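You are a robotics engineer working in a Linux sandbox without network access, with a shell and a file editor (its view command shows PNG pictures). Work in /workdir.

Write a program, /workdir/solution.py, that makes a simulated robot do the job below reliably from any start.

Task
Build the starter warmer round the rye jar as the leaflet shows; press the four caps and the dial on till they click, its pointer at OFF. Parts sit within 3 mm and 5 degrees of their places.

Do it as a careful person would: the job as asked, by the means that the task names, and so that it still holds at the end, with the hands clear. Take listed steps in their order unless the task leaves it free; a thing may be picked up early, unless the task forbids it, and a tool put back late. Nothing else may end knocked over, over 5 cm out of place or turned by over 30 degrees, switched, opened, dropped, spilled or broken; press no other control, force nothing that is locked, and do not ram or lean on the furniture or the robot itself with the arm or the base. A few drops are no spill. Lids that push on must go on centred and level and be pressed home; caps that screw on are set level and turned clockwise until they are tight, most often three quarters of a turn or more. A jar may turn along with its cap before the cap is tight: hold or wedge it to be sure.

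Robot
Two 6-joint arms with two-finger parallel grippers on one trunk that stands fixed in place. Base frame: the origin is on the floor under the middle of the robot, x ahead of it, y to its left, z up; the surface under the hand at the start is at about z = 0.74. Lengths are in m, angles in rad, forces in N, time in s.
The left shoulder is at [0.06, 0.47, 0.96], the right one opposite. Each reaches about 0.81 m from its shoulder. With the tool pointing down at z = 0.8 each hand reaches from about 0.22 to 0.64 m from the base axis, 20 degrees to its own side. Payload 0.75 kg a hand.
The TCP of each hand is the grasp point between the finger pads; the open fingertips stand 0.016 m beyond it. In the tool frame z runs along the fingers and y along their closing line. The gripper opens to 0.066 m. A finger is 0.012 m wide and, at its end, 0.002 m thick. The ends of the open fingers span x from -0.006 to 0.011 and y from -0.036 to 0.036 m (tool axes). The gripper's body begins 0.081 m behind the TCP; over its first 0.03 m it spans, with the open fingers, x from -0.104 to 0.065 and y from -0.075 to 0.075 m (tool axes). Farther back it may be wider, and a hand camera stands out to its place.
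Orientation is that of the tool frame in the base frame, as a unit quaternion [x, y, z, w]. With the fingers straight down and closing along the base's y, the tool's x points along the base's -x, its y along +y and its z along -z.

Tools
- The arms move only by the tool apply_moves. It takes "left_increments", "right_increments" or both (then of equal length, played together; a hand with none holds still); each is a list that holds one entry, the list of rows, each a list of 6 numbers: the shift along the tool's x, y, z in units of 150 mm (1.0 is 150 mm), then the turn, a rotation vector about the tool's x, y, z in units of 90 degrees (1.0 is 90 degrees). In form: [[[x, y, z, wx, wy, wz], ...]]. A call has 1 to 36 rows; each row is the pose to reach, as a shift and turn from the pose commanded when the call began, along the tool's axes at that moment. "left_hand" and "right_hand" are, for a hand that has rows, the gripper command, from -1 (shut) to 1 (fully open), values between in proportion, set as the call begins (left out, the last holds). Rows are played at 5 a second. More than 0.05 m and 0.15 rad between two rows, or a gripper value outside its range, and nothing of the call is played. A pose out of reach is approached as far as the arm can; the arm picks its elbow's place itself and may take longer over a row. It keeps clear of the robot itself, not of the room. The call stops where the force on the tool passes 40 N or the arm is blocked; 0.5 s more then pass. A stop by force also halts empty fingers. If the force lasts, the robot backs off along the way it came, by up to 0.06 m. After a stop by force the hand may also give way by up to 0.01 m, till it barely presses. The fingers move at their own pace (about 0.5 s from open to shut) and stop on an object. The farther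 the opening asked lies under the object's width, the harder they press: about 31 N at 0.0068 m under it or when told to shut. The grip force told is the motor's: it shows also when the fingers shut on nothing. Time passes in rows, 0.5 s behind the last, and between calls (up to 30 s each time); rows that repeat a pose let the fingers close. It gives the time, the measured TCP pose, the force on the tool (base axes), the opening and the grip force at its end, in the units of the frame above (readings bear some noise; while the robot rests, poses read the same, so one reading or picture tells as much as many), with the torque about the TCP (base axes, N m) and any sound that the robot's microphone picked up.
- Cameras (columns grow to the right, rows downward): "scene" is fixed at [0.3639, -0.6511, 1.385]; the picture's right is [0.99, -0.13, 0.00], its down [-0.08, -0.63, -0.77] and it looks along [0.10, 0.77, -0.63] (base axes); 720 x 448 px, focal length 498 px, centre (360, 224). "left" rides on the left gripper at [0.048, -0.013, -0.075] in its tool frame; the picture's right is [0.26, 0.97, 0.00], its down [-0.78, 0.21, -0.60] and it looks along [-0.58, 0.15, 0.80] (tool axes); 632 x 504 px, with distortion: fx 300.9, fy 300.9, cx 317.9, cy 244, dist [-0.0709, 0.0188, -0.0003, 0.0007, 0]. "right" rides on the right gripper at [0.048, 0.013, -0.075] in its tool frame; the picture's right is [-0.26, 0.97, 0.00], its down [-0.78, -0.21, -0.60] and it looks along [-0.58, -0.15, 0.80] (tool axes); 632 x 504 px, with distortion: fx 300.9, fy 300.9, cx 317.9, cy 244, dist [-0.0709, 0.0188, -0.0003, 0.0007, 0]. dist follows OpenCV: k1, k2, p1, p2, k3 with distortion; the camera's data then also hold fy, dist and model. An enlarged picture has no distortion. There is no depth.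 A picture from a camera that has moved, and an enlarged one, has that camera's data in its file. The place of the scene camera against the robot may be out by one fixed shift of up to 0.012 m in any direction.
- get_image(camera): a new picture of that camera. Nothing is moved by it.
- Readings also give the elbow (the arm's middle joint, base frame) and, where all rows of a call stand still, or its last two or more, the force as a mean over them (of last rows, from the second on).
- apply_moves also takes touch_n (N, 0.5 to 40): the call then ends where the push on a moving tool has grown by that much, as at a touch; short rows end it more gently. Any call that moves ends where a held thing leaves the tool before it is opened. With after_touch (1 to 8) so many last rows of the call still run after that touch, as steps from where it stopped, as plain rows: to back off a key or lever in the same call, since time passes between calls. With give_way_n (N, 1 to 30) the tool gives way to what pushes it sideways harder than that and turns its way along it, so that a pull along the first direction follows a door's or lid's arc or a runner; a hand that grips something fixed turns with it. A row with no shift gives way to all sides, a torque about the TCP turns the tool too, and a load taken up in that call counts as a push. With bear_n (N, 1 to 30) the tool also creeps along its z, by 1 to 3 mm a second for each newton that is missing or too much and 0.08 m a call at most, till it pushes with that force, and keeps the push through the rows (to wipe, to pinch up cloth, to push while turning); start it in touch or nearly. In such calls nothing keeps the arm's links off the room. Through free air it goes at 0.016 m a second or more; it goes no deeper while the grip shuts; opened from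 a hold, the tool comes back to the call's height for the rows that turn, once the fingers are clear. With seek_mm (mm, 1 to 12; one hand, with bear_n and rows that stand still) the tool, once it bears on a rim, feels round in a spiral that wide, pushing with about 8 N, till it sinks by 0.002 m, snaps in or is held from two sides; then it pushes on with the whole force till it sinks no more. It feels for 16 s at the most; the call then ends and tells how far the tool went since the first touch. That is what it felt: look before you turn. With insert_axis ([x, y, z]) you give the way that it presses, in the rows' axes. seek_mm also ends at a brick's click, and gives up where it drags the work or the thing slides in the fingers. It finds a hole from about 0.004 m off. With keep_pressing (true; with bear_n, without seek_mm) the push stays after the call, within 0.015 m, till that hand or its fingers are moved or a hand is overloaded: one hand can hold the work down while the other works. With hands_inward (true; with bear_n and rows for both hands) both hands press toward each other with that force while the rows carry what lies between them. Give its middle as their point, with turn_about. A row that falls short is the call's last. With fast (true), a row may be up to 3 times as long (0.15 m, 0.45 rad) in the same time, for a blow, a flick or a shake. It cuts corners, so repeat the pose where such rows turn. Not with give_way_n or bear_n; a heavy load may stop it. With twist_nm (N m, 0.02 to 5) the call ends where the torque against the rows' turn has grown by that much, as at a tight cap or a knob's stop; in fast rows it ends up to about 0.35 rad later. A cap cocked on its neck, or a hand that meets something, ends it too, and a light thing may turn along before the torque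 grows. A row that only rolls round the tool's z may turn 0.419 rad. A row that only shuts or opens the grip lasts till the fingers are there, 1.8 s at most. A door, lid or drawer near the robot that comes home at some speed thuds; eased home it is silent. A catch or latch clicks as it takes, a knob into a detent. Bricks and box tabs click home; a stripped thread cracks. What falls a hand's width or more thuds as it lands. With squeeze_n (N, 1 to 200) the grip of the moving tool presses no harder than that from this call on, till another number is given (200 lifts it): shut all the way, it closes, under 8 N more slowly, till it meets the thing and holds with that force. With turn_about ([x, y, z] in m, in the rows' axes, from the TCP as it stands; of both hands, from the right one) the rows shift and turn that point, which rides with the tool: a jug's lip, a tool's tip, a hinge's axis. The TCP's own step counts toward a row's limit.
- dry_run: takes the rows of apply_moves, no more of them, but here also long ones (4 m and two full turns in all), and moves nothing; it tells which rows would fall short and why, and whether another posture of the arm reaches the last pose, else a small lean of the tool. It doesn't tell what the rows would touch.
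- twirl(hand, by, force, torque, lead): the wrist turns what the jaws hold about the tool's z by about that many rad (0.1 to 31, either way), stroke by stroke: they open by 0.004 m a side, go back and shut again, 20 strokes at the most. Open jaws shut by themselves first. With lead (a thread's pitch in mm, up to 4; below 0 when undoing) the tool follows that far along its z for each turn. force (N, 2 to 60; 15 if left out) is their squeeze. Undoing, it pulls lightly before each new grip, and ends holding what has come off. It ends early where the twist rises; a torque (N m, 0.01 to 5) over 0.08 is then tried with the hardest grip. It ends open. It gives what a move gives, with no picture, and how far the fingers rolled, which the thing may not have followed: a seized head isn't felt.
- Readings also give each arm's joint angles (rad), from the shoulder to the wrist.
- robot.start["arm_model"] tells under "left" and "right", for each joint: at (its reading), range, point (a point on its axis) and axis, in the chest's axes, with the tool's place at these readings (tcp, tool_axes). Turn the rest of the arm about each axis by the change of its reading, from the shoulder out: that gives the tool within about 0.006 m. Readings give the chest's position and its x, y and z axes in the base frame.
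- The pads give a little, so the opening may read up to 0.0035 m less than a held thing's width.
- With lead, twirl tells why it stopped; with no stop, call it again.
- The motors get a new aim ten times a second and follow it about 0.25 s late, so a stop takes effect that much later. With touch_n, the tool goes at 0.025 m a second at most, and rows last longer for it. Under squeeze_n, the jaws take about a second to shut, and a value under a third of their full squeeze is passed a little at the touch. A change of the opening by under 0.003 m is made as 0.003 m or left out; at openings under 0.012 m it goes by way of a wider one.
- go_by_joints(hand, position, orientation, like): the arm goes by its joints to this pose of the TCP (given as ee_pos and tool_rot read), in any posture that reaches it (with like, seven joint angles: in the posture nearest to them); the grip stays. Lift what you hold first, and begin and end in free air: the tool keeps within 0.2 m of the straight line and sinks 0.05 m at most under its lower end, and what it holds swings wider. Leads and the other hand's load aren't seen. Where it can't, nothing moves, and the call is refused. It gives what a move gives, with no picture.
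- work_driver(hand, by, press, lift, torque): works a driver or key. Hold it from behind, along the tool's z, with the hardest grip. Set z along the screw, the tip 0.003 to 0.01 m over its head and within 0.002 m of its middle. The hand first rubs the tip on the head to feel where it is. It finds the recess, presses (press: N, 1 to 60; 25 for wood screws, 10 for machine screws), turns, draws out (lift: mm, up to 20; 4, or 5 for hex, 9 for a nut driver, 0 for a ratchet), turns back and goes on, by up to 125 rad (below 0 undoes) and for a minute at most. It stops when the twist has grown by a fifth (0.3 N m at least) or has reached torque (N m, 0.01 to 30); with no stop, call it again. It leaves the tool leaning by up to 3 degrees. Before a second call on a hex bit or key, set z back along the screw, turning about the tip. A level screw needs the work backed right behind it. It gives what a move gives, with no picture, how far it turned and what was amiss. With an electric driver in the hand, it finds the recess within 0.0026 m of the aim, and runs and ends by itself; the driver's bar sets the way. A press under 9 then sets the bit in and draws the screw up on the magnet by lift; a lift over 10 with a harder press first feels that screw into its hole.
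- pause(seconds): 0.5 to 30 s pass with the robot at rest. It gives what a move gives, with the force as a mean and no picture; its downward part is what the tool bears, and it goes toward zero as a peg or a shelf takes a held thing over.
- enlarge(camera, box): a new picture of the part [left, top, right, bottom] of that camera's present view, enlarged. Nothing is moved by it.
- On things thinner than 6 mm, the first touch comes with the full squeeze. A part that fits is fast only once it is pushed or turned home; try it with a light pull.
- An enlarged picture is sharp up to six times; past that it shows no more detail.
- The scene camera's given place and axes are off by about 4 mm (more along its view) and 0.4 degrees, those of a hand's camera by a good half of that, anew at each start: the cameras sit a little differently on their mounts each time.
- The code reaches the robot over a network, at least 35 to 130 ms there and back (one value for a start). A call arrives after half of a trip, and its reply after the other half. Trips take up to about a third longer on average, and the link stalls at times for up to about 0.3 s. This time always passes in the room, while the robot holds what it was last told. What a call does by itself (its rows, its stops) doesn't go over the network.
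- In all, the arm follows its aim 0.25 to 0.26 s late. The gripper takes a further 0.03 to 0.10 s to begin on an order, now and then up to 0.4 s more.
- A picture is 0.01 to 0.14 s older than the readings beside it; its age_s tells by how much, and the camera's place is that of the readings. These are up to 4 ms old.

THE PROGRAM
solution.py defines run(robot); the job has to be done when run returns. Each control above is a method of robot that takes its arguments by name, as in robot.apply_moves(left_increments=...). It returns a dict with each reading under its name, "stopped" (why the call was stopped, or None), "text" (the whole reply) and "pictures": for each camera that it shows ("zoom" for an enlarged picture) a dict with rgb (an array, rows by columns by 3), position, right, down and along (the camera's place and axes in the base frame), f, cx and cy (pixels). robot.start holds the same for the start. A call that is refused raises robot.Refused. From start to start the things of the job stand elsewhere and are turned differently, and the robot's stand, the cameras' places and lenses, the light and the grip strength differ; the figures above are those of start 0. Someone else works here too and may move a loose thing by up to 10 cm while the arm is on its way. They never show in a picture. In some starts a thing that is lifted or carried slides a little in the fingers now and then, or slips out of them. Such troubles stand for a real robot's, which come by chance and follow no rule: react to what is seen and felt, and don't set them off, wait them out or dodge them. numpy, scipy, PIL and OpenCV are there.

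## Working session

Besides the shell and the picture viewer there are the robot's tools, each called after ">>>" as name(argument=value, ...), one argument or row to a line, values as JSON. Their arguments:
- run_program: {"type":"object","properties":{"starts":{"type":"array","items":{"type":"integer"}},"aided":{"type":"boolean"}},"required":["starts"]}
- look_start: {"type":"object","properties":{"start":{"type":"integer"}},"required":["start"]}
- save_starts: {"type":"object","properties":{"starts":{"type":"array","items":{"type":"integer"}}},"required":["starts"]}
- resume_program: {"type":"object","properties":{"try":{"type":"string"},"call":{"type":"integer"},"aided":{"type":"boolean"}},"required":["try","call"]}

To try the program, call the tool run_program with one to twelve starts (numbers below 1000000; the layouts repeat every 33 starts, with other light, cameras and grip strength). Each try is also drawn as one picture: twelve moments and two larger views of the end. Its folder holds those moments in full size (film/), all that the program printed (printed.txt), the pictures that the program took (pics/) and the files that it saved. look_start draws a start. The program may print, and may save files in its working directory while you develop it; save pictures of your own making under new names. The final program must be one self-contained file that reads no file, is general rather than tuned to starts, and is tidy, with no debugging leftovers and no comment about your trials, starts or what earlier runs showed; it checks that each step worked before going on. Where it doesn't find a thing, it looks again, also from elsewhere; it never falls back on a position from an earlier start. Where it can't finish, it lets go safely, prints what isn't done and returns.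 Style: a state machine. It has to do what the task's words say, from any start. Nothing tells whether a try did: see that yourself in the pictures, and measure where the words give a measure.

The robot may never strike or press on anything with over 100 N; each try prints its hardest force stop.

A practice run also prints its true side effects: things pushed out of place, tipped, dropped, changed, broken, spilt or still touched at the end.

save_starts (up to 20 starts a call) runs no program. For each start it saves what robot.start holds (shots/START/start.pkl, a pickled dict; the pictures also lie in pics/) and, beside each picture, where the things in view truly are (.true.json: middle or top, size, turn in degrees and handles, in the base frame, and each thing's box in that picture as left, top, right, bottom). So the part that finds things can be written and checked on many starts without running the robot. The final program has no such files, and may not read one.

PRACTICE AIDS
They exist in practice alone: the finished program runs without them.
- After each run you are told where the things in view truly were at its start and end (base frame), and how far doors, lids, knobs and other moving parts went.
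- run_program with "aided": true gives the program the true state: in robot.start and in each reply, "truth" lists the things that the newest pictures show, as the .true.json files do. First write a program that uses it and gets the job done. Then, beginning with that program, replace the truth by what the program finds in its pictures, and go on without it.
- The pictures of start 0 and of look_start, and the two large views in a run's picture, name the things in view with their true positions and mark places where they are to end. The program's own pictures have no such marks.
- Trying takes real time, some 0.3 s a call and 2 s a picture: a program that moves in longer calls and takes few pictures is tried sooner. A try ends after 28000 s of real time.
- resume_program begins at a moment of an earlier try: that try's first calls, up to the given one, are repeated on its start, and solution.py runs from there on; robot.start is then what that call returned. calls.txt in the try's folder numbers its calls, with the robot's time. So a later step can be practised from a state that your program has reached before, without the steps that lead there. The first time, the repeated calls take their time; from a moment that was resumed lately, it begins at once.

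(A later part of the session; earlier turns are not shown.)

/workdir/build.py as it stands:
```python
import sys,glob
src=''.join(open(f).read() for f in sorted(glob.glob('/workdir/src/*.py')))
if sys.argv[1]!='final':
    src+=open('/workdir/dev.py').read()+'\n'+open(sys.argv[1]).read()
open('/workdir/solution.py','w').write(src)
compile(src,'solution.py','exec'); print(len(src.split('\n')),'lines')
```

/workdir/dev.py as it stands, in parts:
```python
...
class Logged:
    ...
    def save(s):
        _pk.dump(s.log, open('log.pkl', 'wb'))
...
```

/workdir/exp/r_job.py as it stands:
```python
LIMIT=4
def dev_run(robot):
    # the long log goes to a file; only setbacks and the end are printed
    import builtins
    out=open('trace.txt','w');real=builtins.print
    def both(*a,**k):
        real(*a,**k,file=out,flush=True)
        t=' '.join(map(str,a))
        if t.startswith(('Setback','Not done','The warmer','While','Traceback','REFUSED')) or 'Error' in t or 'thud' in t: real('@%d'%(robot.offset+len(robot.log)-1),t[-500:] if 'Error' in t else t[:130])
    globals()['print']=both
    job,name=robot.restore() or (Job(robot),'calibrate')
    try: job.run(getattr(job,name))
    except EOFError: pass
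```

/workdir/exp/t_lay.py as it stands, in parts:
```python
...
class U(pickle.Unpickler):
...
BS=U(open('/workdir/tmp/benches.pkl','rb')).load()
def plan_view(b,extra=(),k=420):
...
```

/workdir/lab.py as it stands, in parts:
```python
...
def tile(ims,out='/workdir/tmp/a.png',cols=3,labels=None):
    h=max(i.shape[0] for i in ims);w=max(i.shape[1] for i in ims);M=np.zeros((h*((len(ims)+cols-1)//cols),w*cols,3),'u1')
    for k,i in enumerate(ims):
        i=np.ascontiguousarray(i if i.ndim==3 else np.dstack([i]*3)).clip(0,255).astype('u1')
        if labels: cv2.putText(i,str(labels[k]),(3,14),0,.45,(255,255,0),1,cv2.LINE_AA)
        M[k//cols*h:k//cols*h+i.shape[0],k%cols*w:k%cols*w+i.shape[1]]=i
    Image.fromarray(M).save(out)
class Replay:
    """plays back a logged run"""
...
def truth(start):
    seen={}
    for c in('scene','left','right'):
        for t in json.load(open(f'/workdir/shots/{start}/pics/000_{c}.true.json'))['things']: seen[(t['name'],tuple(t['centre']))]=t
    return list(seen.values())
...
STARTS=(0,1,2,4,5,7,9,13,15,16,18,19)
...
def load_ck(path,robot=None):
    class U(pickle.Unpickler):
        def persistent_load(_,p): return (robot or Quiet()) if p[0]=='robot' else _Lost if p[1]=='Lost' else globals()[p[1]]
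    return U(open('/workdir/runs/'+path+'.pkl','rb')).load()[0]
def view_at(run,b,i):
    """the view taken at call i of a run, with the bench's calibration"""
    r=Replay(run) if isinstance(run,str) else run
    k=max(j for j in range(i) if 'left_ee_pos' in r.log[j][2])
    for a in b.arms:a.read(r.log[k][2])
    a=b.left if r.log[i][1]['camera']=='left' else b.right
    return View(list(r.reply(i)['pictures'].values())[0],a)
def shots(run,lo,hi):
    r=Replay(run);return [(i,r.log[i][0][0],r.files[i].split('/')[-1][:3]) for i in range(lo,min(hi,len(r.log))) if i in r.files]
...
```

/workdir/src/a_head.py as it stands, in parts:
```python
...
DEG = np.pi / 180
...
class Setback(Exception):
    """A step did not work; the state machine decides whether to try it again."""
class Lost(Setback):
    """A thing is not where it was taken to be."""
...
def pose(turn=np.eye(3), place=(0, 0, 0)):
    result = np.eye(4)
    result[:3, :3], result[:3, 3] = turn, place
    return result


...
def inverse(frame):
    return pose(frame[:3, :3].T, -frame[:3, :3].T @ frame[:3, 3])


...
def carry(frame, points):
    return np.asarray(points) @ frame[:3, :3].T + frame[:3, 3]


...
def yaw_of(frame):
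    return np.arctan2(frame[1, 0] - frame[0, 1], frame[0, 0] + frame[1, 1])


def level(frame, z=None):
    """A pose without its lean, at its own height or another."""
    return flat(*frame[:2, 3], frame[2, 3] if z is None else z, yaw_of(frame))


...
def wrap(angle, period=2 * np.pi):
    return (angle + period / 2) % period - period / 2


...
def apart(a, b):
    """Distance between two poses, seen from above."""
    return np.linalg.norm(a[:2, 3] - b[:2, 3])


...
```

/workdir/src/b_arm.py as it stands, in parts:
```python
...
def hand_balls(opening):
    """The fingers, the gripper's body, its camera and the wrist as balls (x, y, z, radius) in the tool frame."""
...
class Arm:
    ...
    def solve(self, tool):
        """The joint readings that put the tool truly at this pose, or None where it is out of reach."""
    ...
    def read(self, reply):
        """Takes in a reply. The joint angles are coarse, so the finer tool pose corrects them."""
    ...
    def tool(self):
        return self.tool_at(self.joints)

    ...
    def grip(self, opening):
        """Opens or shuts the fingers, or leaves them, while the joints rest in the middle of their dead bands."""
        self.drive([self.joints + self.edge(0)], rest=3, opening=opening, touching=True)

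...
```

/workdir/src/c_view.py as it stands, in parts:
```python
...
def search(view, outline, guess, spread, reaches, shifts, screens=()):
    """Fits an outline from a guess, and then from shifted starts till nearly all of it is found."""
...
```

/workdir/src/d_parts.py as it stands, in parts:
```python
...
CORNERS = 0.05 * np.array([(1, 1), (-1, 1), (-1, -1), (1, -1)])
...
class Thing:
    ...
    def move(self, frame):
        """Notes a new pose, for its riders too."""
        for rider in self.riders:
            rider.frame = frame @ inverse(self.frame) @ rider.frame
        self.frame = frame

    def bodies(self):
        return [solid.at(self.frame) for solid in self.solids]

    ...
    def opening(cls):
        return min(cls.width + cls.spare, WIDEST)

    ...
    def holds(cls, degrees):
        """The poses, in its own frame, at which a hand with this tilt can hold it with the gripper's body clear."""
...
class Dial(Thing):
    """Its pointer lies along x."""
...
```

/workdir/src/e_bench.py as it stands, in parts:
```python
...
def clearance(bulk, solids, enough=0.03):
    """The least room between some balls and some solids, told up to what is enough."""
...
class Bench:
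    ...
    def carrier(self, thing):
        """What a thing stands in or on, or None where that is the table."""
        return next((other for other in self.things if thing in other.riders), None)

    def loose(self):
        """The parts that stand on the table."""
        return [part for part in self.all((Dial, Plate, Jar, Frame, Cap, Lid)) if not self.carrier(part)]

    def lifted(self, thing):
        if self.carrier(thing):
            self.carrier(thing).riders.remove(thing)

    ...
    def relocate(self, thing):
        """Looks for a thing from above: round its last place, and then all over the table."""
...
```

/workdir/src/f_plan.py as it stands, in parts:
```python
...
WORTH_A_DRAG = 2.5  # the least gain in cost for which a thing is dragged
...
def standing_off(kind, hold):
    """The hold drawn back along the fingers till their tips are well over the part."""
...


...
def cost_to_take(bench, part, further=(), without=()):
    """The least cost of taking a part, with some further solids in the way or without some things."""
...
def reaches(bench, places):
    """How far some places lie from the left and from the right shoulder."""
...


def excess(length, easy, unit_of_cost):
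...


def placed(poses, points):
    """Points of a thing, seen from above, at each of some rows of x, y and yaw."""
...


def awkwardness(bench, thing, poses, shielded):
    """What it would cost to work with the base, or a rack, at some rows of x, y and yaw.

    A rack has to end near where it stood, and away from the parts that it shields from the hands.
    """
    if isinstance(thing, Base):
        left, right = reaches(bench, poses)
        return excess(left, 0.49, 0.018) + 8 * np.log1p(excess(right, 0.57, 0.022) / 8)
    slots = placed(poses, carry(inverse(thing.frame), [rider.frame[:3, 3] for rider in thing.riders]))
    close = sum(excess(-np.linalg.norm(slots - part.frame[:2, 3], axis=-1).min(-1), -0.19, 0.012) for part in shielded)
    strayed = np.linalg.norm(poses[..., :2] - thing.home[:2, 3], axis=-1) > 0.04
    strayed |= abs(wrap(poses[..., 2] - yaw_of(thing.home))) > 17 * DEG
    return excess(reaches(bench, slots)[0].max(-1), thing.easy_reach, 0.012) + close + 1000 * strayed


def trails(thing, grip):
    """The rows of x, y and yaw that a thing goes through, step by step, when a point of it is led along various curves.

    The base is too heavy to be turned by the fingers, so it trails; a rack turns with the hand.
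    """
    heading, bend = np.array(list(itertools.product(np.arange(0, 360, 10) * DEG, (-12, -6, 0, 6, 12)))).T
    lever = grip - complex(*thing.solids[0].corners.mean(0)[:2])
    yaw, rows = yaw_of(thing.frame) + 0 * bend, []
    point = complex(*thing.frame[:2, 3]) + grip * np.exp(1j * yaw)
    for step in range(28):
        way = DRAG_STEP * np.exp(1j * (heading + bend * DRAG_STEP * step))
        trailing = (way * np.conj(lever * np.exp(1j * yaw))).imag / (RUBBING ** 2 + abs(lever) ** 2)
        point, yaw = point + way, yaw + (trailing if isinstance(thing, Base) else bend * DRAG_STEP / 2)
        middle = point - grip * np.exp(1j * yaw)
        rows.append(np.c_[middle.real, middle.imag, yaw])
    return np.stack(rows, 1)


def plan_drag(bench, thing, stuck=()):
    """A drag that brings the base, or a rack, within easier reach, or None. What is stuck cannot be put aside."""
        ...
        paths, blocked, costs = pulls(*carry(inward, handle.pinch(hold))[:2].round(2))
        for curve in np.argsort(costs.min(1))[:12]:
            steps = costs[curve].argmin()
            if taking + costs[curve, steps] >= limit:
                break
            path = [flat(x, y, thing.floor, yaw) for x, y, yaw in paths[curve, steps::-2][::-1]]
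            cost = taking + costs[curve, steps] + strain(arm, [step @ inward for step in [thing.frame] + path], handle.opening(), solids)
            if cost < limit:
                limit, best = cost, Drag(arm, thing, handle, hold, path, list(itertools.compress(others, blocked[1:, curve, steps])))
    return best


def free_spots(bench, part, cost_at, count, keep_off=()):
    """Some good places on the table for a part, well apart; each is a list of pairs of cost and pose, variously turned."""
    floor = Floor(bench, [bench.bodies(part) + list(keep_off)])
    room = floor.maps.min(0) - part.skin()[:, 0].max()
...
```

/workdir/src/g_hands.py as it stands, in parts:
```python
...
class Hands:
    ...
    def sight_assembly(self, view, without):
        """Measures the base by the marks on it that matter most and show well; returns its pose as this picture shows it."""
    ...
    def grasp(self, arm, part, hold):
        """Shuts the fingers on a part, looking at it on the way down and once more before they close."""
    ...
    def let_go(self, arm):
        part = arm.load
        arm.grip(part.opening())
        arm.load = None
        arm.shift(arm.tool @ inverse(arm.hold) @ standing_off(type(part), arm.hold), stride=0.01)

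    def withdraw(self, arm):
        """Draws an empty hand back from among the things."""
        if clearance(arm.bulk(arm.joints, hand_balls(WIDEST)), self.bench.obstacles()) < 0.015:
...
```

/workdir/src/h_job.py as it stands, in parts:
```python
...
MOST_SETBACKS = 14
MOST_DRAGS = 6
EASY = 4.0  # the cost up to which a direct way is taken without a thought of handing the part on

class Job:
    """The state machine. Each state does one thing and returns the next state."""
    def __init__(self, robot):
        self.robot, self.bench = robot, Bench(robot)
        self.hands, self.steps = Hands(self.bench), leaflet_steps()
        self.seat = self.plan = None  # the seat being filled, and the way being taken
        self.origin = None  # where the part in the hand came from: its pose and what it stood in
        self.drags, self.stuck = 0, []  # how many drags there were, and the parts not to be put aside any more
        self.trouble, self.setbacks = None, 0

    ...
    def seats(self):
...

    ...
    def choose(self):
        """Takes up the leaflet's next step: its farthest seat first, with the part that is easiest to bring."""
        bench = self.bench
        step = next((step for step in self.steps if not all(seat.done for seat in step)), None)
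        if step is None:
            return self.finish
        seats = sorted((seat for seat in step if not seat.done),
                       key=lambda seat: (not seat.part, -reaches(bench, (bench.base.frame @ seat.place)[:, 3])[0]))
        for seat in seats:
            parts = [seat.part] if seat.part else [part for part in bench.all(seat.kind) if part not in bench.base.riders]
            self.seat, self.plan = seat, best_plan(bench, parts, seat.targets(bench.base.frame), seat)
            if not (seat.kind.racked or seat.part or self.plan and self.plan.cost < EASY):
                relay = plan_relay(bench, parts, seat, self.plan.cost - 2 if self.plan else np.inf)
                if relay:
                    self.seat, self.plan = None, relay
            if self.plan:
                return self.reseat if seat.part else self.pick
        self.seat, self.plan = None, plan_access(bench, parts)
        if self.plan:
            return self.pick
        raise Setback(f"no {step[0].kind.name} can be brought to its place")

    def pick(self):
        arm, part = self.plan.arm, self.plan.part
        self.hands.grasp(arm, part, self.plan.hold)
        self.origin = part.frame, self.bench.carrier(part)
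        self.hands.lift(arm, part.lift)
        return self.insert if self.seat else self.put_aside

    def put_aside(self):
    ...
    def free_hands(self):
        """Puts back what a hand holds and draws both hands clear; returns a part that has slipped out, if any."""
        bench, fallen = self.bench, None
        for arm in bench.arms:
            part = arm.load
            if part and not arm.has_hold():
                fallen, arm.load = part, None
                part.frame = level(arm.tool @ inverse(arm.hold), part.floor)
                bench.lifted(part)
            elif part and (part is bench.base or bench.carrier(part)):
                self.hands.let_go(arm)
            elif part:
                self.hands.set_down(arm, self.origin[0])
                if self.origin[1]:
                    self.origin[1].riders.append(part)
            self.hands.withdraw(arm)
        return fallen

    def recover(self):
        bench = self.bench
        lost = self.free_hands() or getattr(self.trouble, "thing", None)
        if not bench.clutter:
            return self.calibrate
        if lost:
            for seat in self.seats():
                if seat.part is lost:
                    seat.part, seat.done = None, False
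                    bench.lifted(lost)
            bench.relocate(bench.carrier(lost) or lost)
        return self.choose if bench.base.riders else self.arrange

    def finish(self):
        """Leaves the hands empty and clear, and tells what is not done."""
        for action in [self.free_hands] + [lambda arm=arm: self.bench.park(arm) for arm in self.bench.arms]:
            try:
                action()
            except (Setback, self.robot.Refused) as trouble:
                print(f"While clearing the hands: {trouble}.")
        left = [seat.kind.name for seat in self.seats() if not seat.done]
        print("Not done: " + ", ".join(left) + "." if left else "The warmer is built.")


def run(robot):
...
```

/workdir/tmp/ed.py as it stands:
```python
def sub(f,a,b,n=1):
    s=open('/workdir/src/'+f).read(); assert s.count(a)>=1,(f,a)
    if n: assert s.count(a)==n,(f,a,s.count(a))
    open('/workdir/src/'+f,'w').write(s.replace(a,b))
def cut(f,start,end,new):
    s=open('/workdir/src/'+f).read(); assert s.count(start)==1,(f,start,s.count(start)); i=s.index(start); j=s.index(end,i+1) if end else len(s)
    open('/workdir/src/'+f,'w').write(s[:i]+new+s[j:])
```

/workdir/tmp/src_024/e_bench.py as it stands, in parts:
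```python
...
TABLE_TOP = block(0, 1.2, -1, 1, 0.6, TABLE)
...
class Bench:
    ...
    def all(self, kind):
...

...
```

```bash
cd /workdir && cat > exp/t_sa.py <<'EOF'
exec(open('/workdir/lab.py').read())
import os
for run in sys.argv[1:]:
  r=Replay(run);L=open(r.dir+'/trace.txt').read().split('\n')
  cks=sorted(int(f[3:-4]) for f in os.listdir(r.dir) if f.startswith('ck_'))
  for k,l in enumerate(L):
    m=re.match(r'pick (top frame|cap|lid) (\w+) tilt (\S+) cost \S+ \[(.*?)\] -> \[(.*?)\]',l)
    if not m:continue
    at=int(re.match(r'@(\d+)',L[k-1])[1]);end=min([c for c in cks if c>at]+[len(r.log)-1])
    src,dst=np.array(m[4].split(),float),np.array(m[5].split(),float)
    G=[i for i,kk,_ in shots(run,at+1,end+1) if kk=='g'];print(run[9:],m[1],m[2][0],m[3])
    for n,i in enumerate(G):
        job,_=load_ck(run+'/ck_%d'%at);b=job.bench;v=view_at(r,b,i)
        if np.linalg.norm(dst-b.base.frame[:2,3])>.08:continue
        part=min(b.things,key=lambda t:np.linalg.norm(t.frame[:2,3]-src))
        H=min(part.holds(round(float(m[3]))),key=lambda h:np.linalg.norm((v.tool@inverse(h))[:2,3]-dst))
        part.frame=v.tool@inverse(H)
        if n==len(G)-1 and n>1: part.frame=level(part.frame,{'c':.8775,'t':.8695,'l':.8717}[m[1][0]]);part.frame[:2,3]=dst
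        print('  ',i,end='')
        try:job.hands.sight_assembly(v,part)
        except Exception as e:print(e)
EOF
python3 exp/t_sa.py 024_start0 024_start2 024_start4
```

```text
0 top frame r 5
   628   base unseen 0.21 12
   630   base unseen 0.33 21
   656   base unseen 0.41 22
0 cap r 10
   674   base [-0.2  0.1 -0.4 -0.2  0.5  3.5] 0.67 43 1
   676   base [-0.4 -0.2  1.4  0.1 -0.5  0.4] 0.57 25 1
   692   base [-0.4  0.6 -1.4 -0.3  0.6 -2.7] 0.59 33 1
0 cap r -5
   710   base [ 1.  -0.2 -0.9  0.1  0.4 -2. ] 0.72 46 1
   712   base [ 0.8  0.4 -0.3  0.1  0.  -2.5] 0.58 32 1
   726   base [ 0.7  0.8 -1.4 -0.1 -0.1 -6.7] 0.72 43 1
0 cap r 30
   748   base [-0.  -1.2 -1.3  0.4  0.4 -1.9] 0.98 50 1
   750   base [-0.2 -1.  -1.1  0.8 -0.7 -1.6] 0.92 59 1
   761   base [-0.3 -1.1 -0.5  0.7 -0.8 -1.7] 0.99 76 1
0 cap r 20
   780   base [-0.1  0.5 -0.8 -0.5  0.2 -0.2] 0.74 64 1
   782   base [-0.   0.3 -1.  -0.2  0.2  1. ] 0.71 45 1
   800   base [ 0.1  0.8 -0.5  0.2  0.2 -2. ] 0.72 63 1
0 lid r 20
   825   base unseen 0.63 22
   827   base unseen 0.56 20
   841   base [-0.1 -0.5 -0.4 -0.3  0.4 -0.3] 0.71 44 1
2 cap r -5
2 top frame r 5
   711   base [ 2.7 -4.1  0.1  0.5 -0.1 11.7] 0.46 31 4
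   713   base [ 2.7 -3.9  0.1  0.8 -0.2 11.4] 0.44 28 4
   730   base unseen 0.31 17
2 cap r 10
   749   base [-1.2 -0.6  0.3 -0.1 -0.7 -1.3] 0.8 59 1
   751   base [-0.4 -0.3 -0.7  0.  -0.2 -0.5] 0.68 41 1
   767   base [-0.9  0.2 -2.2 -0.7  1.3  1.8] 0.7 45 1
2 cap r -0
   785   base [ 0.7 -0.1 -0.   0.4  0.2 -2.5] 0.8 94 2
   787   base [ 1.1 -0.1 -0.2  0.8 -0.3 -0.2] 0.84 90 2
   799   base [-0.2  0.9  0.1  0.2  0.   1.7] 0.96 64 1
2 cap r 30
   817   base [ 1.1 -1.6 -0.9 -0.1  0.7 -0.7] 0.98 62 1
   819   base [ 1.4 -1.8 -0.3 -0.8  0.6 -0.5] 0.91 62 1
   835   base [ 0.1 -0.   0.3  0.7  0.3  2.5] 0.84 65 1
2 cap r 15
   854   base [-0.   0.4 -0.4  2.  -0.1  0.8] 0.83 85 1
   856   base [ 0.   0.5 -0.1  1.8  0.   1.3] 0.8 74 1
   871   base [-0.5  0.1 -0.6 -0.6 -0.1 -9.4] 0.72 62 1
2 lid r 15
   890   base [ 1.1  1.  -0.5 -0.1 -0.  -1.8] 0.97 31 1
   892   base [ 1.3 -0.7 -0.4 -0.2  0.1 -1.4] 0.97 34 1
   905   base [ 1.7  0.5 -0.8 -0.1  0.2 -1.1] 0.91 41 1
4 top frame r -0
   738   base [-0.2  0.3  0.1  0.4  0.7 -0.1] 0.53 37 2
   740   base [-1.7 -3.1  0.  -1.2 -1.3  6.2] 0.48 44 4
   757   base unseen 0.59 20
4 cap r 10
   778   base [-0.1  0.9  0.  -0.5  0.1 -1.4] 0.8 51 1
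   780   base [ 0.4 -0.2 -0.6  0.   0.  -1.5] 0.68 32 1
   799   base [ 0.3  0.9 -0.8 -0.5 -0.2 -1.7] 0.72 41 1
4 cap r -0
   820   base [-0.4 -0.8 -0.1  0.1 -0.4 -0.1] 0.94 102 2
   822   base [-0.8 -0.4 -0.1  0.8  0.1 -1.3] 0.92 96 2
   835   base [ 0.8  0.4  0.2  0.1  0.4 -0.4] 0.87 61 1
4 cap l -20
4 cap l -10
   877   base [-4.3 -3.1 -0.5  0.3 -0.3  0.1] 0.69 50 1
   879   base [-4.8 -2.9 -0.5  0.3 -0.5  1. ] 0.87 47 1
   896   base [-0.5 -3.  -1.2  0.7  0.1 -1.3] 0.7 45 1
```

```bash
cd /workdir && python3 - <<'EOF'
from PIL import Image
a=Image.open('shots/7/pics/000_scene.png').convert('RGB');b=Image.open('tmp/a.png').crop((0,0,462,277)).resize((747,448))
M=Image.new('RGB',(720+747,448));M.paste(a,(0,0));M.paste(b,(720,0));M.save('tmp/b.png')
exec(open('lab.py').read())
for t in truth(7):print(t['name'],t['centre'],t.get('turn'),t.get('size'))
EOF
```

```text
warmer base [0.447, 0.054, 0.762] None [0.136, 0.193, 0.044]
heat plate [0.335, 0.209, 0.746] None [0.058, 0.058, 0.012]
rye starter jar [0.649, 0.09, 0.778] None [0.054, 0.054, 0.076]
corner post [0.48, 0.346, 0.813] None [0.016, 0.016, 0.134]
warmer pane [0.454, 0.23, 0.794] None [0.091, 0.003, 0.096]
corner post [0.529, 0.352, 0.813] None [0.016, 0.016, 0.134]
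warmer pane [0.499, 0.23, 0.794] None [0.091, 0.003, 0.096]
corner post [0.579, 0.358, 0.813] None [0.016, 0.016, 0.134]
warmer pane [0.544, 0.23, 0.794] None [0.091, 0.003, 0.096]
corner post [0.629, 0.363, 0.813] None [0.016, 0.016, 0.134]
warmer pane [0.589, 0.229, 0.794] None [0.091, 0.003, 0.096]
top frame [0.442, -0.115, 0.744] None [0.122, 0.122, 0.008]
warmer lid [0.638, -0.094, 0.755] None [0.086, 0.086, 0.03]
post cap [0.31, 0.051, 0.746] None [0.018, 0.018, 0.013]
post cap [0.28, -0.076, 0.746] None [0.018, 0.018, 0.013]
post cap [0.302, -0.178, 0.746] None [0.018, 0.018, 0.013]
```

View /workdir/tmp/b.png

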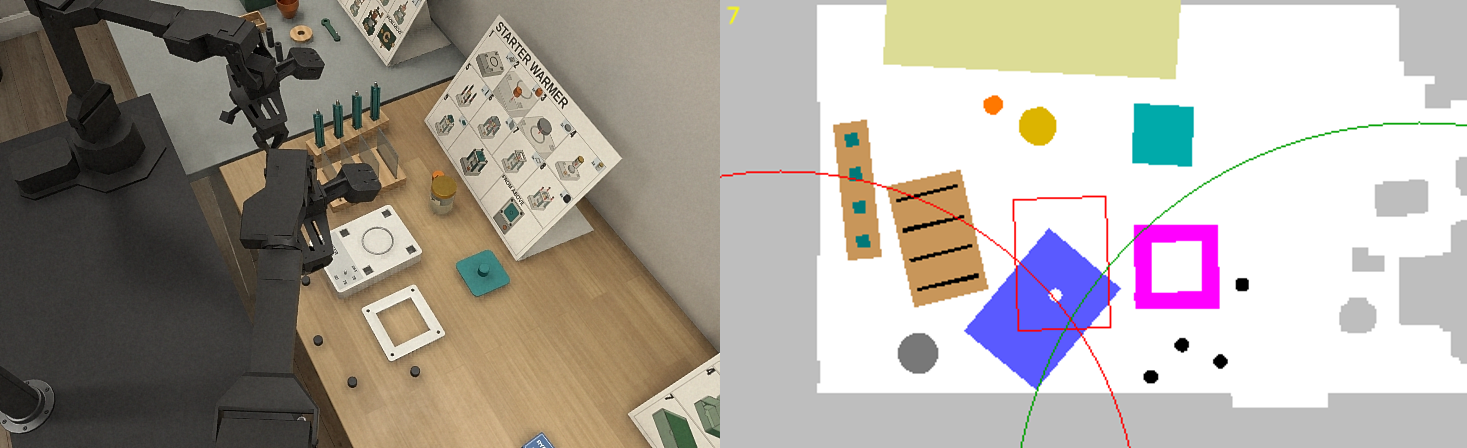

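```bash
cd /workdir && cat > exp/t_blk.py <<'EOF'
exec(open('/workdir/exp/t_lay.py').read().split("if __name__")[0])
b,seat,parts=U(open('/workdir/tmp/none7.pkl','rb')).load()
print(seat.kind, [ (type(p).__name__,p.frame[:2,3]) for p in parts])
items=dict(BS.items()) if isinstance(BS,dict) else dict(zip(STARTS,BS))
b=items[7]
for t in b.things: t.riders=[];t.home=t.frame
b.all(PostRack)[0].riders=b.all(Post);b.all(PaneRack)[0].riders=b.all(Pane)
d=plan_drag(b,b.all(PaneRack)[0]);d.thing.move(d.path[-1])
part=b.all(Dial)[0]
for deg in range(-55,56,5):
  for hold in Dial.holds(deg):
    arm=b.left;tools=part.frame@hold,part.frame@standing_off(Dial,hold)
    J=[arm.solve(t) for t in tools]
    if any(j is None for j in J):continue
    bulk=np.vstack([arm.bulk(j,hand_balls(Dial.opening())) for j in J])
    bl=[(t.name,round(clearance(bulk,t.bodies())*1e3)) for t in b.things if t is not part and clearance(bulk,t.bodies())<.002]
    print(deg,round(yaw_of(part.frame@hold@pose(np.diag([-1.,1,-1])))/DEG),J[0].round(2),'table',round(clearance(bulk,[TABLE_TOP])*1e3),bl)
EOF
python3 exp/t_blk.py; python3 -c "
import pickle;s=pickle.load(open('/workdir/shots/0/start.pkl','rb'));print([j['range'] for j in s['arm_model']['left']['joints']] if 'joints' in s['arm_model']['left'] else s['arm_model']['left'])"
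```

```text
<class '__main__.Pane'> [('Pane', array([0.555, 0.256])), ('Pane', array([0.511, 0.245])), ('Pane', array([0.467, 0.235])), ('Pane', array([0.424, 0.224]))]
-55 125 [0.31 1.16 0.95 1.28 0.57 1.5 ] table -19 [('pane rack', -16), ('post', -20), ('post', -9), ('pane', -12)]
-55 170 [ 0.55  1.09  1.1  -1.45  0.32 -1.47] table -19 [('pane rack', -16), ('pane', -17), ('pane', -23), ('pane', -2)]
-55 -175 [ 0.62  1.17  0.91 -1.19  0.61 -1.56] table -19 [('base', -20), ('jar', -4), ('pane rack', -1), ('pane', -9), ('pane', 0)]
-50 125 [0.32 1.16 0.89 1.04 0.59 1.75] table -6 [('pane rack', -4), ('post', -4), ('pane', -10)]
-50 170 [ 0.54  1.09  1.04 -0.98  0.34 -1.94] table -6 [('pane rack', -18), ('pane', -19), ('pane', -11)]
-50 -175 [ 0.6   1.18  0.85 -0.97  0.64 -1.78] table -6 [('base', -11), ('jar', -5), ('pane', -12)]
-45 125 [0.33 1.17 0.8  0.81 0.65 1.97] table 4 [('pane rack', -5), ('pane', -11)]
-45 140 [0.4  1.09 0.97 0.65 0.4  2.31] table 4 [('pane rack', -20), ('pane', -17)]
-45 170 [ 0.53  1.1   0.96 -0.63  0.43 -2.29] table 4 [('pane rack', -20), ('pane', -19), ('pane', -10)]
-40 140 [0.4  1.12 0.87 0.43 0.53 2.53] table 4 [('pane rack', -7), ('pane', -12)]
-40 170 [ 0.52  1.13  0.85 -0.41  0.55 -2.51] table 4 [('pane rack', -7), ('pane', -12), ('pane', -10)]
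-35 140 [0.41 1.17 0.72 0.3  0.69 2.66] table 4 [('pane', -12)]
-35 170 [ 0.52  1.18  0.71 -0.27  0.71 -2.65] table 4 [('pane', -6), ('pane', -5)]
35 -40 [ 0.41  1.18  0.71  0.3   0.7  -0.48] table 4 [('pane', -6)]
35 -25 [0.46 1.15 0.77 0.01 0.63 0.01] table 4 [('pane', -10)]
35 -10 [ 0.52  1.18  0.7  -0.27  0.72  0.49] table 4 [('pane', -7)]
40 -40 [ 0.4   1.12  0.86  0.43  0.53 -0.61] table 4 [('pane', -11)]
40 -25 [ 0.46  1.1   0.91 -0.    0.45  0.02] table 4 [('pane', -9)]
40 -10 [ 0.52  1.13  0.84 -0.41  0.56  0.63] table 4 [('pane', -11)]
45 -55 [ 0.34  1.18  0.8   0.8   0.66 -1.17] table 4 [('pane', -11)]
45 -40 [ 0.4   1.1   0.97  0.64  0.4  -0.82] table 4 [('pane rack', 1), ('pane', -16)]
45 -10 [ 0.53  1.1   0.95 -0.63  0.43  0.85] table 4 [('pane rack', 1), ('pane', -18), ('pane', -2)]
50 -55 [ 0.32  1.16  0.88  1.03  0.6  -1.39] table 4 [('post', -4), ('pane', -11)]
50 -10 [ 0.54  1.09  1.03 -0.97  0.34  1.19] table 4 [('pane rack', -8), ('pane', -20), ('pane', -10)]
50 5 [ 0.6   1.18  0.85 -0.96  0.64  1.35] table 4 [('jar', -6), ('pane', -12)]
55 -55 [ 0.31  1.16  0.94  1.28  0.57 -1.63] table 4 [('pane rack', 0), ('post', -20), ('post', -9), ('pane', -11)]
55 -10 [ 0.55  1.09  1.09 -1.44  0.32  1.66] table 4 [('pane rack', -9), ('pane', -17), ('pane', -22), ('pane', -2)]
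55 5 [ 0.62  1.17  0.91 -1.19  0.61  1.58] table 4 [('base', -4), ('jar', -5), ('pane rack', 0), ('pane', -9), ('pane', 0)]
{'at': [0.69272, 0.0754, 0.0, 1.39557, 0.0, 1.68354, 0.69185], 'range': [[-3.05433, 3.05433], [-1.81514, 1.22173], [0.0, 0.0], [0.03491, 3.10669], [-3.05433, 3.05433], [-1.8326, 2.19911], [-3.05433, 3.05433]], 'point': [[0.06, 0.47, -0.048], [0.06, 0.47, 0.0], [0.06, 0.47, 0.0], [0.1231, 0.4177, 0.2947], [0.2762, 0.2906, 0.3146], [0.3528, 0.227, 0.3246], [0.3517, 0.2279, 0.2199]], 'axis': [[0.0, 0.0, -1.0], [0.6387, 0.7695, 0.0], [0.0, 0.0, 0.0], [0.6387, 0.7695, 0.0], [-0.7656, 0.6355, -0.0998], [0.6387, 0.7695, 0.0], [0.0098, -0.0081, 0.9999]], 'slides': [False, False, False, False, False, False, False], 'tcp': [0.3509, 0.2286, 0.1249], 'tool_axes': [[-1.0, 0.0002, 0.009], [0.0002, 1.0, 0.0081], [-0.009, 0.0081, -0.9999]]}
```

```bash
cd /workdir && python3 - <<'EOF'
exec(open('/workdir/tmp/ed.py').read())
cut('f_plan.py','def awkwardness(','def trails(','''def awkwardness(bench, thing, poses, shielded):
    """What it would cost to work with the base, or a rack, at some rows of x, y and yaw.

    The left hand has to reach over the base's far wall. A rack has to end near where it stood, but may
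    stray for a while from parts that it shields from the hands.
    """
    if isinstance(thing, Base):
        left, right = reaches(bench, poses)
        far_wall = np.sort(reaches(bench, placed(poses, CORNERS))[0])[..., 2]
        return excess(left, 0.49, 0.018) + excess(far_wall, 0.535, 0.005) + 8 * np.log1p(excess(right, 0.57, 0.022) / 8)
    slots = placed(poses, carry(inverse(thing.frame), [rider.frame[:3, 3] for rider in thing.riders]))
    cost = excess(reaches(bench, slots)[0].max(-1), thing.easy_reach, 0.012)
    for part in shielded:
        wanted = max(0.19, min(apart(part.frame, rider.frame) for rider in thing.riders) + 0.02)
        cost = cost + 20 * (np.linalg.norm(slots - part.frame[:2, 3], axis=-1).min(-1) < wanted)
    off = np.maximum(np.linalg.norm(poses[..., :2] - thing.home[:2, 3], axis=-1) / 0.04,
                     abs(wrap(poses[..., 2] - yaw_of(thing.home))) / (17 * DEG))
    now = apart(thing.frame, thing.home), abs(wrap(yaw_of(thing.frame) - yaw_of(thing.home)))
    return cost + (3 if shielded else 1000) * (off > 1)


''')
sub('f_plan.py','''    now = apart(thing.frame, thing.home), abs(wrap(yaw_of(thing.frame) - yaw_of(thing.home)))
''','')
EOF
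grep -n "def plan_drag" -A12 src/f_plan.py
```

```text
197:def plan_drag(bench, thing, stuck=()):
198-    """A drag that brings the base, or a rack, within easier reach, or None. What is stuck cannot be put aside."""
199-    now = np.array([*thing.frame[:2, 3], yaw_of(thing.frame)])
200-    shielded = [part for part in bench.all((Dial, Plate, Jar)) if thing is not bench.base and not bench.carrier(part)
201-                and apart(part.frame, thing.frame) < 0.3 and cost_to_take(bench, part) == np.inf]
202-    best, limit = None, awkwardness(bench, thing, now, shielded) - WORTH_A_DRAG
203-    if limit < 0:
204-        return None
205-    others = [other for other in bench.things if other is not thing and not bench.carrier(other)]
206-    floor, solids = Floor(bench, [other.bodies() for other in others]), bench.obstacles(thing, *thing.riders)
207-    tolls = np.array([np.inf] + [1.0 if other in bench.loose() and other not in stuck else np.inf for other in others])
208-    low, high = thing.solids[0].corners.min(0), thing.solids[0].corners.max(0)
209-    rim = rectangle(low[0], high[0], low[1], high[1], 0, -0.004, 0.012)
```

```bash
cd /workdir && python3 - <<'EOF'
exec(open('/workdir/tmp/ed.py').read())
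sub('f_plan.py','def awkwardness(bench, thing, poses, shielded):','def awkwardness(bench, thing, poses, shielded, slack=1.0):')
sub('f_plan.py','* (off > 1)','* (off > slack)')
cut('f_plan.py','''    shielded = [part for part in bench.all((Dial''','''    if limit < 0:''','''    near = [part for part in bench.loose() if apart(part.frame, thing.frame) < 0.3 and part not in stuck]
    shielded = [part for part in near if thing is not bench.base and isinstance(part, (Dial, Plate, Jar))
                and cost_to_take(bench, part) == np.inf and cost_to_take(bench, part, without=[thing] + thing.riders) < np.inf]
    best, limit = None, awkwardness(bench, thing, now, shielded, 1.1) - WORTH_A_DRAG
''')
sub('f_plan.py','''list(itertools.compress(others, blocked[1:, curve, steps])))
    return best
''','''list(itertools.compress(others, blocked[1:, curve, steps])))
    if best:
        moved = [solid.at(best.path[-1] @ inverse(thing.frame)) for each in [thing] + thing.riders for solid in each.bodies()]
        best.in_the_way += [part for part in near if part not in best.in_the_way and apart(part.frame, best.path[-1]) < 0.25
                            and cost_to_take(bench, part, moved) == np.inf and cost_to_take(bench, part) < np.inf]
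    return best
''')
EOF
cat > exp/t_arr.py <<'EOF'
"""offline planner: python3 exp/t_arr.py [starts or run/ck]"""
exec(open('/workdir/exp/t_lay.py').read().split("if __name__")[0])
items=list(BS.items()) if isinstance(BS,dict) else list(zip(STARTS,BS))
items=[(str(n),b) for n,b in items if len(sys.argv)<2 or str(n) in sys.argv[1:]]
for n,b in items:
    for t in b.things: t.riders=[];t.home=t.frame
    b.all(PostRack)[0].riders=b.all(Post);b.all(PaneRack)[0].riders=b.all(Pane);b.stands=[b.base.frame]
items+=[(a,load_ck(a)[0].bench) for a in sys.argv[1:] if '/' in a]
class Dry(Job):
    def __init__(s,b):
        Bench_=globals()['Bench'];globals()['Bench']=lambda r:b
        Job.__init__(s,s);globals()['Bench']=Bench_;s.out=[];b.calibrate=lambda n:b.stands.append(b.base.frame);s.pic=None
    class Refused(Exception):pass
    def state(s,*a):pass
    def drag(s):
        d=s.plan;s.drags+=1;t=d.thing
        s.out.append('[%s %s t%.0f %.0fmm %.0fdeg]'%(t.name,d.arm.name[0],np.arcsin(-d.hold[2,0])/DEG,apart(d.path[-1],t.frame)*1e3,wrap(yaw_of(d.path[-1])-yaw_of(t.frame))/DEG));t.move(d.path[-1]);return s.arrange
    def pick(s):
        p,b=s.plan,s.bench
        if s.seat and s.pic is None:s.pic=plan_view(b,s.old)
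        s.out.append(('%s:%s%.0f' if s.seat else '(%s %s%.0f)')%(type(p.part).__name__[:3],p.arm.name[0],p.cost))
        b.lifted(p.part);p.part.frame=p.target
        if s.seat: s.seat.part,s.seat.done=p.part,True;b.base.riders.append(p.part)
        else: s.asides=getattr(s,'asides',0)+1
        return s.choose if b.base.riders else s.arrange
    def recover(s):return None
    def finish(s):return None
ims=[];lab=[]
for n,b in items:
    j=Dry(b);j.old=b.base.bodies();t0=time.time();j.run(j.arrange)
    print(n,' '.join(j.out),np.round(reaches(b,b.base.frame[:,3]),3),[round(apart(r.frame,r.home)*1e3) for r in b.all((PostRack,PaneRack))],'%.0fs'%(time.time()-t0),flush=True)
    ims.append(j.pic if j.pic is not None else plan_view(b,j.old));lab.append(n)
tile(ims,cols=3,labels=lab)
EOF
(python3 exp/t_arr.py 0 1 2 4 5 9 > tmp/o1.txt 2>&1 &) ; python3 exp/t_arr.py 7 13 15 16 18 19; sleep 15; cat tmp/o1.txt
```

```text
7 (Pla l1) [pane rack l t-0 69mm 24deg] (Dia l5) [pane rack l t-0 35mm -10deg] (Cap l1) [base l t35 35mm -13deg] [base l t-10 51mm 10deg] [base r t-0 9mm -1deg] Dia:l0 Pla:l0 (Jar l4) Jar:l0 Pos:l2 Pos:l0 Pos:l0 Pos:l0 Pan:l2 Pan:l1 Pan:l1 Pan:l1 Fra:r2 Cap:l1 Cap:r0 Cap:l4 Cap:r4 Lid:r5 [0.529 0.628] [0, 38] 35s
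13 (Fra l5) [base l t35 228mm -56deg] (Cap l1) [base l t10 56mm -33deg] (Cap l1) Dia:l0 Pla:l0 Jar:r1 Pos:l1 Pos:l0 Pos:l0 Pos:l1 Pan:l1 Pan:l1 Pan:l1 Pan:l2 Fra:l0 Cap:r0 Cap:l0 Cap:l0 Cap:r3 Lid:r1 [0.506 0.589] [0, 0] 10s
15 (Fra r1) (Cap r0) (Cap r1) (Cap r1) [base l t-0 148mm 71deg] [base l t-0 29mm 17deg] Dia:l1 Pla:l1 Jar:r1 Pos:l0 Pos:l0 Pos:l0 Pos:l0 Pan:l1 Pan:l1 Pan:l1 Pan:l1 Fra:r0 Cap:r1 Cap:r0 Cap:r4 Cap:r2 Lid:r3 [0.504 0.583] [0, 0] 13s
16 (Fra r1) (Pla r1) (Cap l1) [base l t10 121mm -60deg] [base l t5 58mm -39deg] Dia:l1 Pla:r0 (Jar l3) Jar:l0 Pos:l0 Pos:l0 Pos:l0 Pos:l0 Pan:l1 Pan:l1 Pan:l1 Pan:l1 Fra:r0 Cap:r0 Cap:r0 Cap:l0 Cap:r4 Lid:r1 [0.498 0.597] [0, 0] 19s
18 (Pla l2) [base l t-0 90mm -14deg] (Cap r0) Dia:l1 Pla:l0 (Jar r5) Jar:l0 Pos:l0 Pos:l0 Pos:l0 Pos:l0 Pan:l1 Pan:l1 Pan:l1 Pan:l1 Fra:r1 Cap:r0 Cap:l3 Cap:r0 Cap:r4 Lid:r2 [0.504 0.606] [0, 0] 23s
19 (Cap r1) [base l t-0 59mm -2deg] Dia:l1 Pla:l5 Jar:r0 Pos:l0 Pos:l0 Pos:l0 Pos:l0 Pan:l1 Pan:l1 Pan:l1 Pan:l1 Fra:r0 Cap:r0 Cap:r0 Cap:r3 Cap:r4 Lid:r4 [0.504 0.576] [0, 0] 15s
0 Dia:l0 Pla:l0 Jar:r3 Pos:l0 Pos:l0 Pos:l0 Pos:l0 Pan:l1 Pan:l1 Pan:l1 Pan:l1 Fra:r1 Cap:r1 Cap:r0 Cap:r5 Cap:r2 Lid:r2 [0.502 0.604] [0, 0] 21s
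1 [pane rack l t-0 24mm 3deg] [base r t15 149mm -65deg] Dia:l1 (Pla l3) Pla:l0 Jar:r1 Pos:l0 Pos:l0 Pos:l0 Pos:l0 Pan:l1 Pan:l1 Pan:l1 Pan:l1 Fra:r1 Cap:r2 Cap:r0 Cap:r6 Cap:r2 Lid:r3 [0.488 0.607] [0, 24] 17s
2 [pane rack l t-0 28mm 7deg] (Cap r1) [base l t10 155mm -3deg] Dia:l1 Pla:l0 Jar:r3 Pos:l1 Pos:l0 Pos:l0 Pos:l0 Pan:l1 Pan:l1 Pan:l1 Pan:l1 Fra:r0 Cap:r0 Cap:r0 Cap:r4 Cap:r2 Lid:r1 [0.512 0.584] [0, 28] 9s
4 [pane rack l t-0 32mm 10deg] (Pla l1) [base r t5 103mm 4deg] Dia:l4 Pla:l0 Jar:r1 Pos:l1 Pos:l0 Pos:l0 Pos:l0 Pan:l1 Pan:l1 Pan:l1 Pan:l1 Fra:r0 Cap:r1 Cap:r0 Cap:r5 Cap:r3 Lid:r1 [0.52  0.601] [0, 32] 23s
5 [pane rack l t5 40mm 0deg] (Pla l1) (Cap r1) (Cap r1) [base l t10 161mm 68deg] [base r t15 68mm 21deg] [base l t-0 15mm 6deg] Dia:l1 Pla:l0 (Jar r3) Jar:l1 Pos:l1 Pos:l0 Pos:l0 Pos:l5 Pan:l1 Pan:l1 Pan:l1 Pan:l2 Fra:r1 Cap:r1 Cap:r0 Cap:r6 Cap:r3 Lid:r3 [0.521 0.618] [0, 40] 21s
9 [pane rack l t-0 37mm 10deg] [pane rack l t-0 9mm 3deg] (Fra r0) (Pla l1) (Cap r0) (Cap r1) [base l t-15 117mm 54deg] [base l t-0 48mm 23deg] Dia:l1 Pla:l0 Jar:r3 Pos:l0 Pos:l0 Pos:l0 Pos:l0 Pan:l1 Pan:l1 Pan:l1 Pan:l2 Fra:r1 Cap:r1 Cap:l2 Cap:r0 Cap:r4 Lid:r2 [0.501 0.614] [0, 39] 15s
```

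```bash
cd /workdir && python3 - <<'EOF'
exec(open('/workdir/tmp/ed.py').read())
sub('h_job.py','MOST_DRAGS = 6\n','MOST_DRAGS = 9\nMOST_ASIDES = 20\n')
sub('h_job.py','''        self.drags, self.stuck = 0, []  # how many drags there were, and the parts not to be put aside any more
''','''        self.drags, self.asides = 0, 0  # how many drags there were, and how many parts were put aside
        self.stuck = []  # the parts not to be put aside any more
''')
sub('h_job.py','''        raise Setback(f"no {step[0].kind.name} can be brought to its place")
''','''        raise Lost(parts[0], "cannot be brought to its place")
''')
sub('h_job.py','''        arm, part = self.plan.arm, self.plan.part
        self.hands.grasp(arm, part, self.plan.hold)
''','''        arm, part = self.plan.arm, self.plan.part
        self.asides += not self.seat
        if self.asides > MOST_ASIDES:
            return self.finish
        self.hands.grasp(arm, part, self.plan.hold)
''')
cut('h_job.py','''    def recover(self):''','''    def finish(self):''','''    def recover(self):
        """Frees the hands and looks for what is lost; what slipped out over its rack or its seat is sought there first."""
        bench, seat = self.bench, self.seat
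        fallen = self.free_hands()
        if not bench.clutter:
            return self.calibrate
        if fallen and seat and apart(fallen.frame, bench.base.frame @ seat.place) < 0.01:
            seat.part, fallen.frame = fallen, level(fallen.frame, (bench.base.frame @ seat.place)[2, 3])
            bench.base.riders.append(fallen)
            self.plan.arm.grip(fallen.opening())
            return self.check
        lost = fallen or getattr(self.trouble, "thing", None)
        if fallen and fallen.racked and apart(fallen.frame, self.origin[0]) < 0.01:
            fallen.frame = self.origin[0]
            self.origin[1].riders.append(fallen)
        elif lost:
            for seat in self.seats():
                if seat.part is lost:
                    seat.part, seat.done = None, False
                    bench.lifted(lost)
            bench.relocate(bench.carrier(lost) or lost)
        return self.choose if bench.base.riders else self.arrange

''')
sub('h_job.py','''                fallen, arm.load = part, None
                part.frame = level(arm.tool @ inverse(arm.hold), part.floor)
                bench.lifted(part)
''','''                arm.load = None
                if not isinstance(self.plan, Drag):
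                    fallen, part.frame = part, level(arm.tool @ inverse(arm.hold), part.floor)
                    bench.lifted(part)
''')
EOF
python3 build.py exp/r_job.py
```

```text
2186 lines
```

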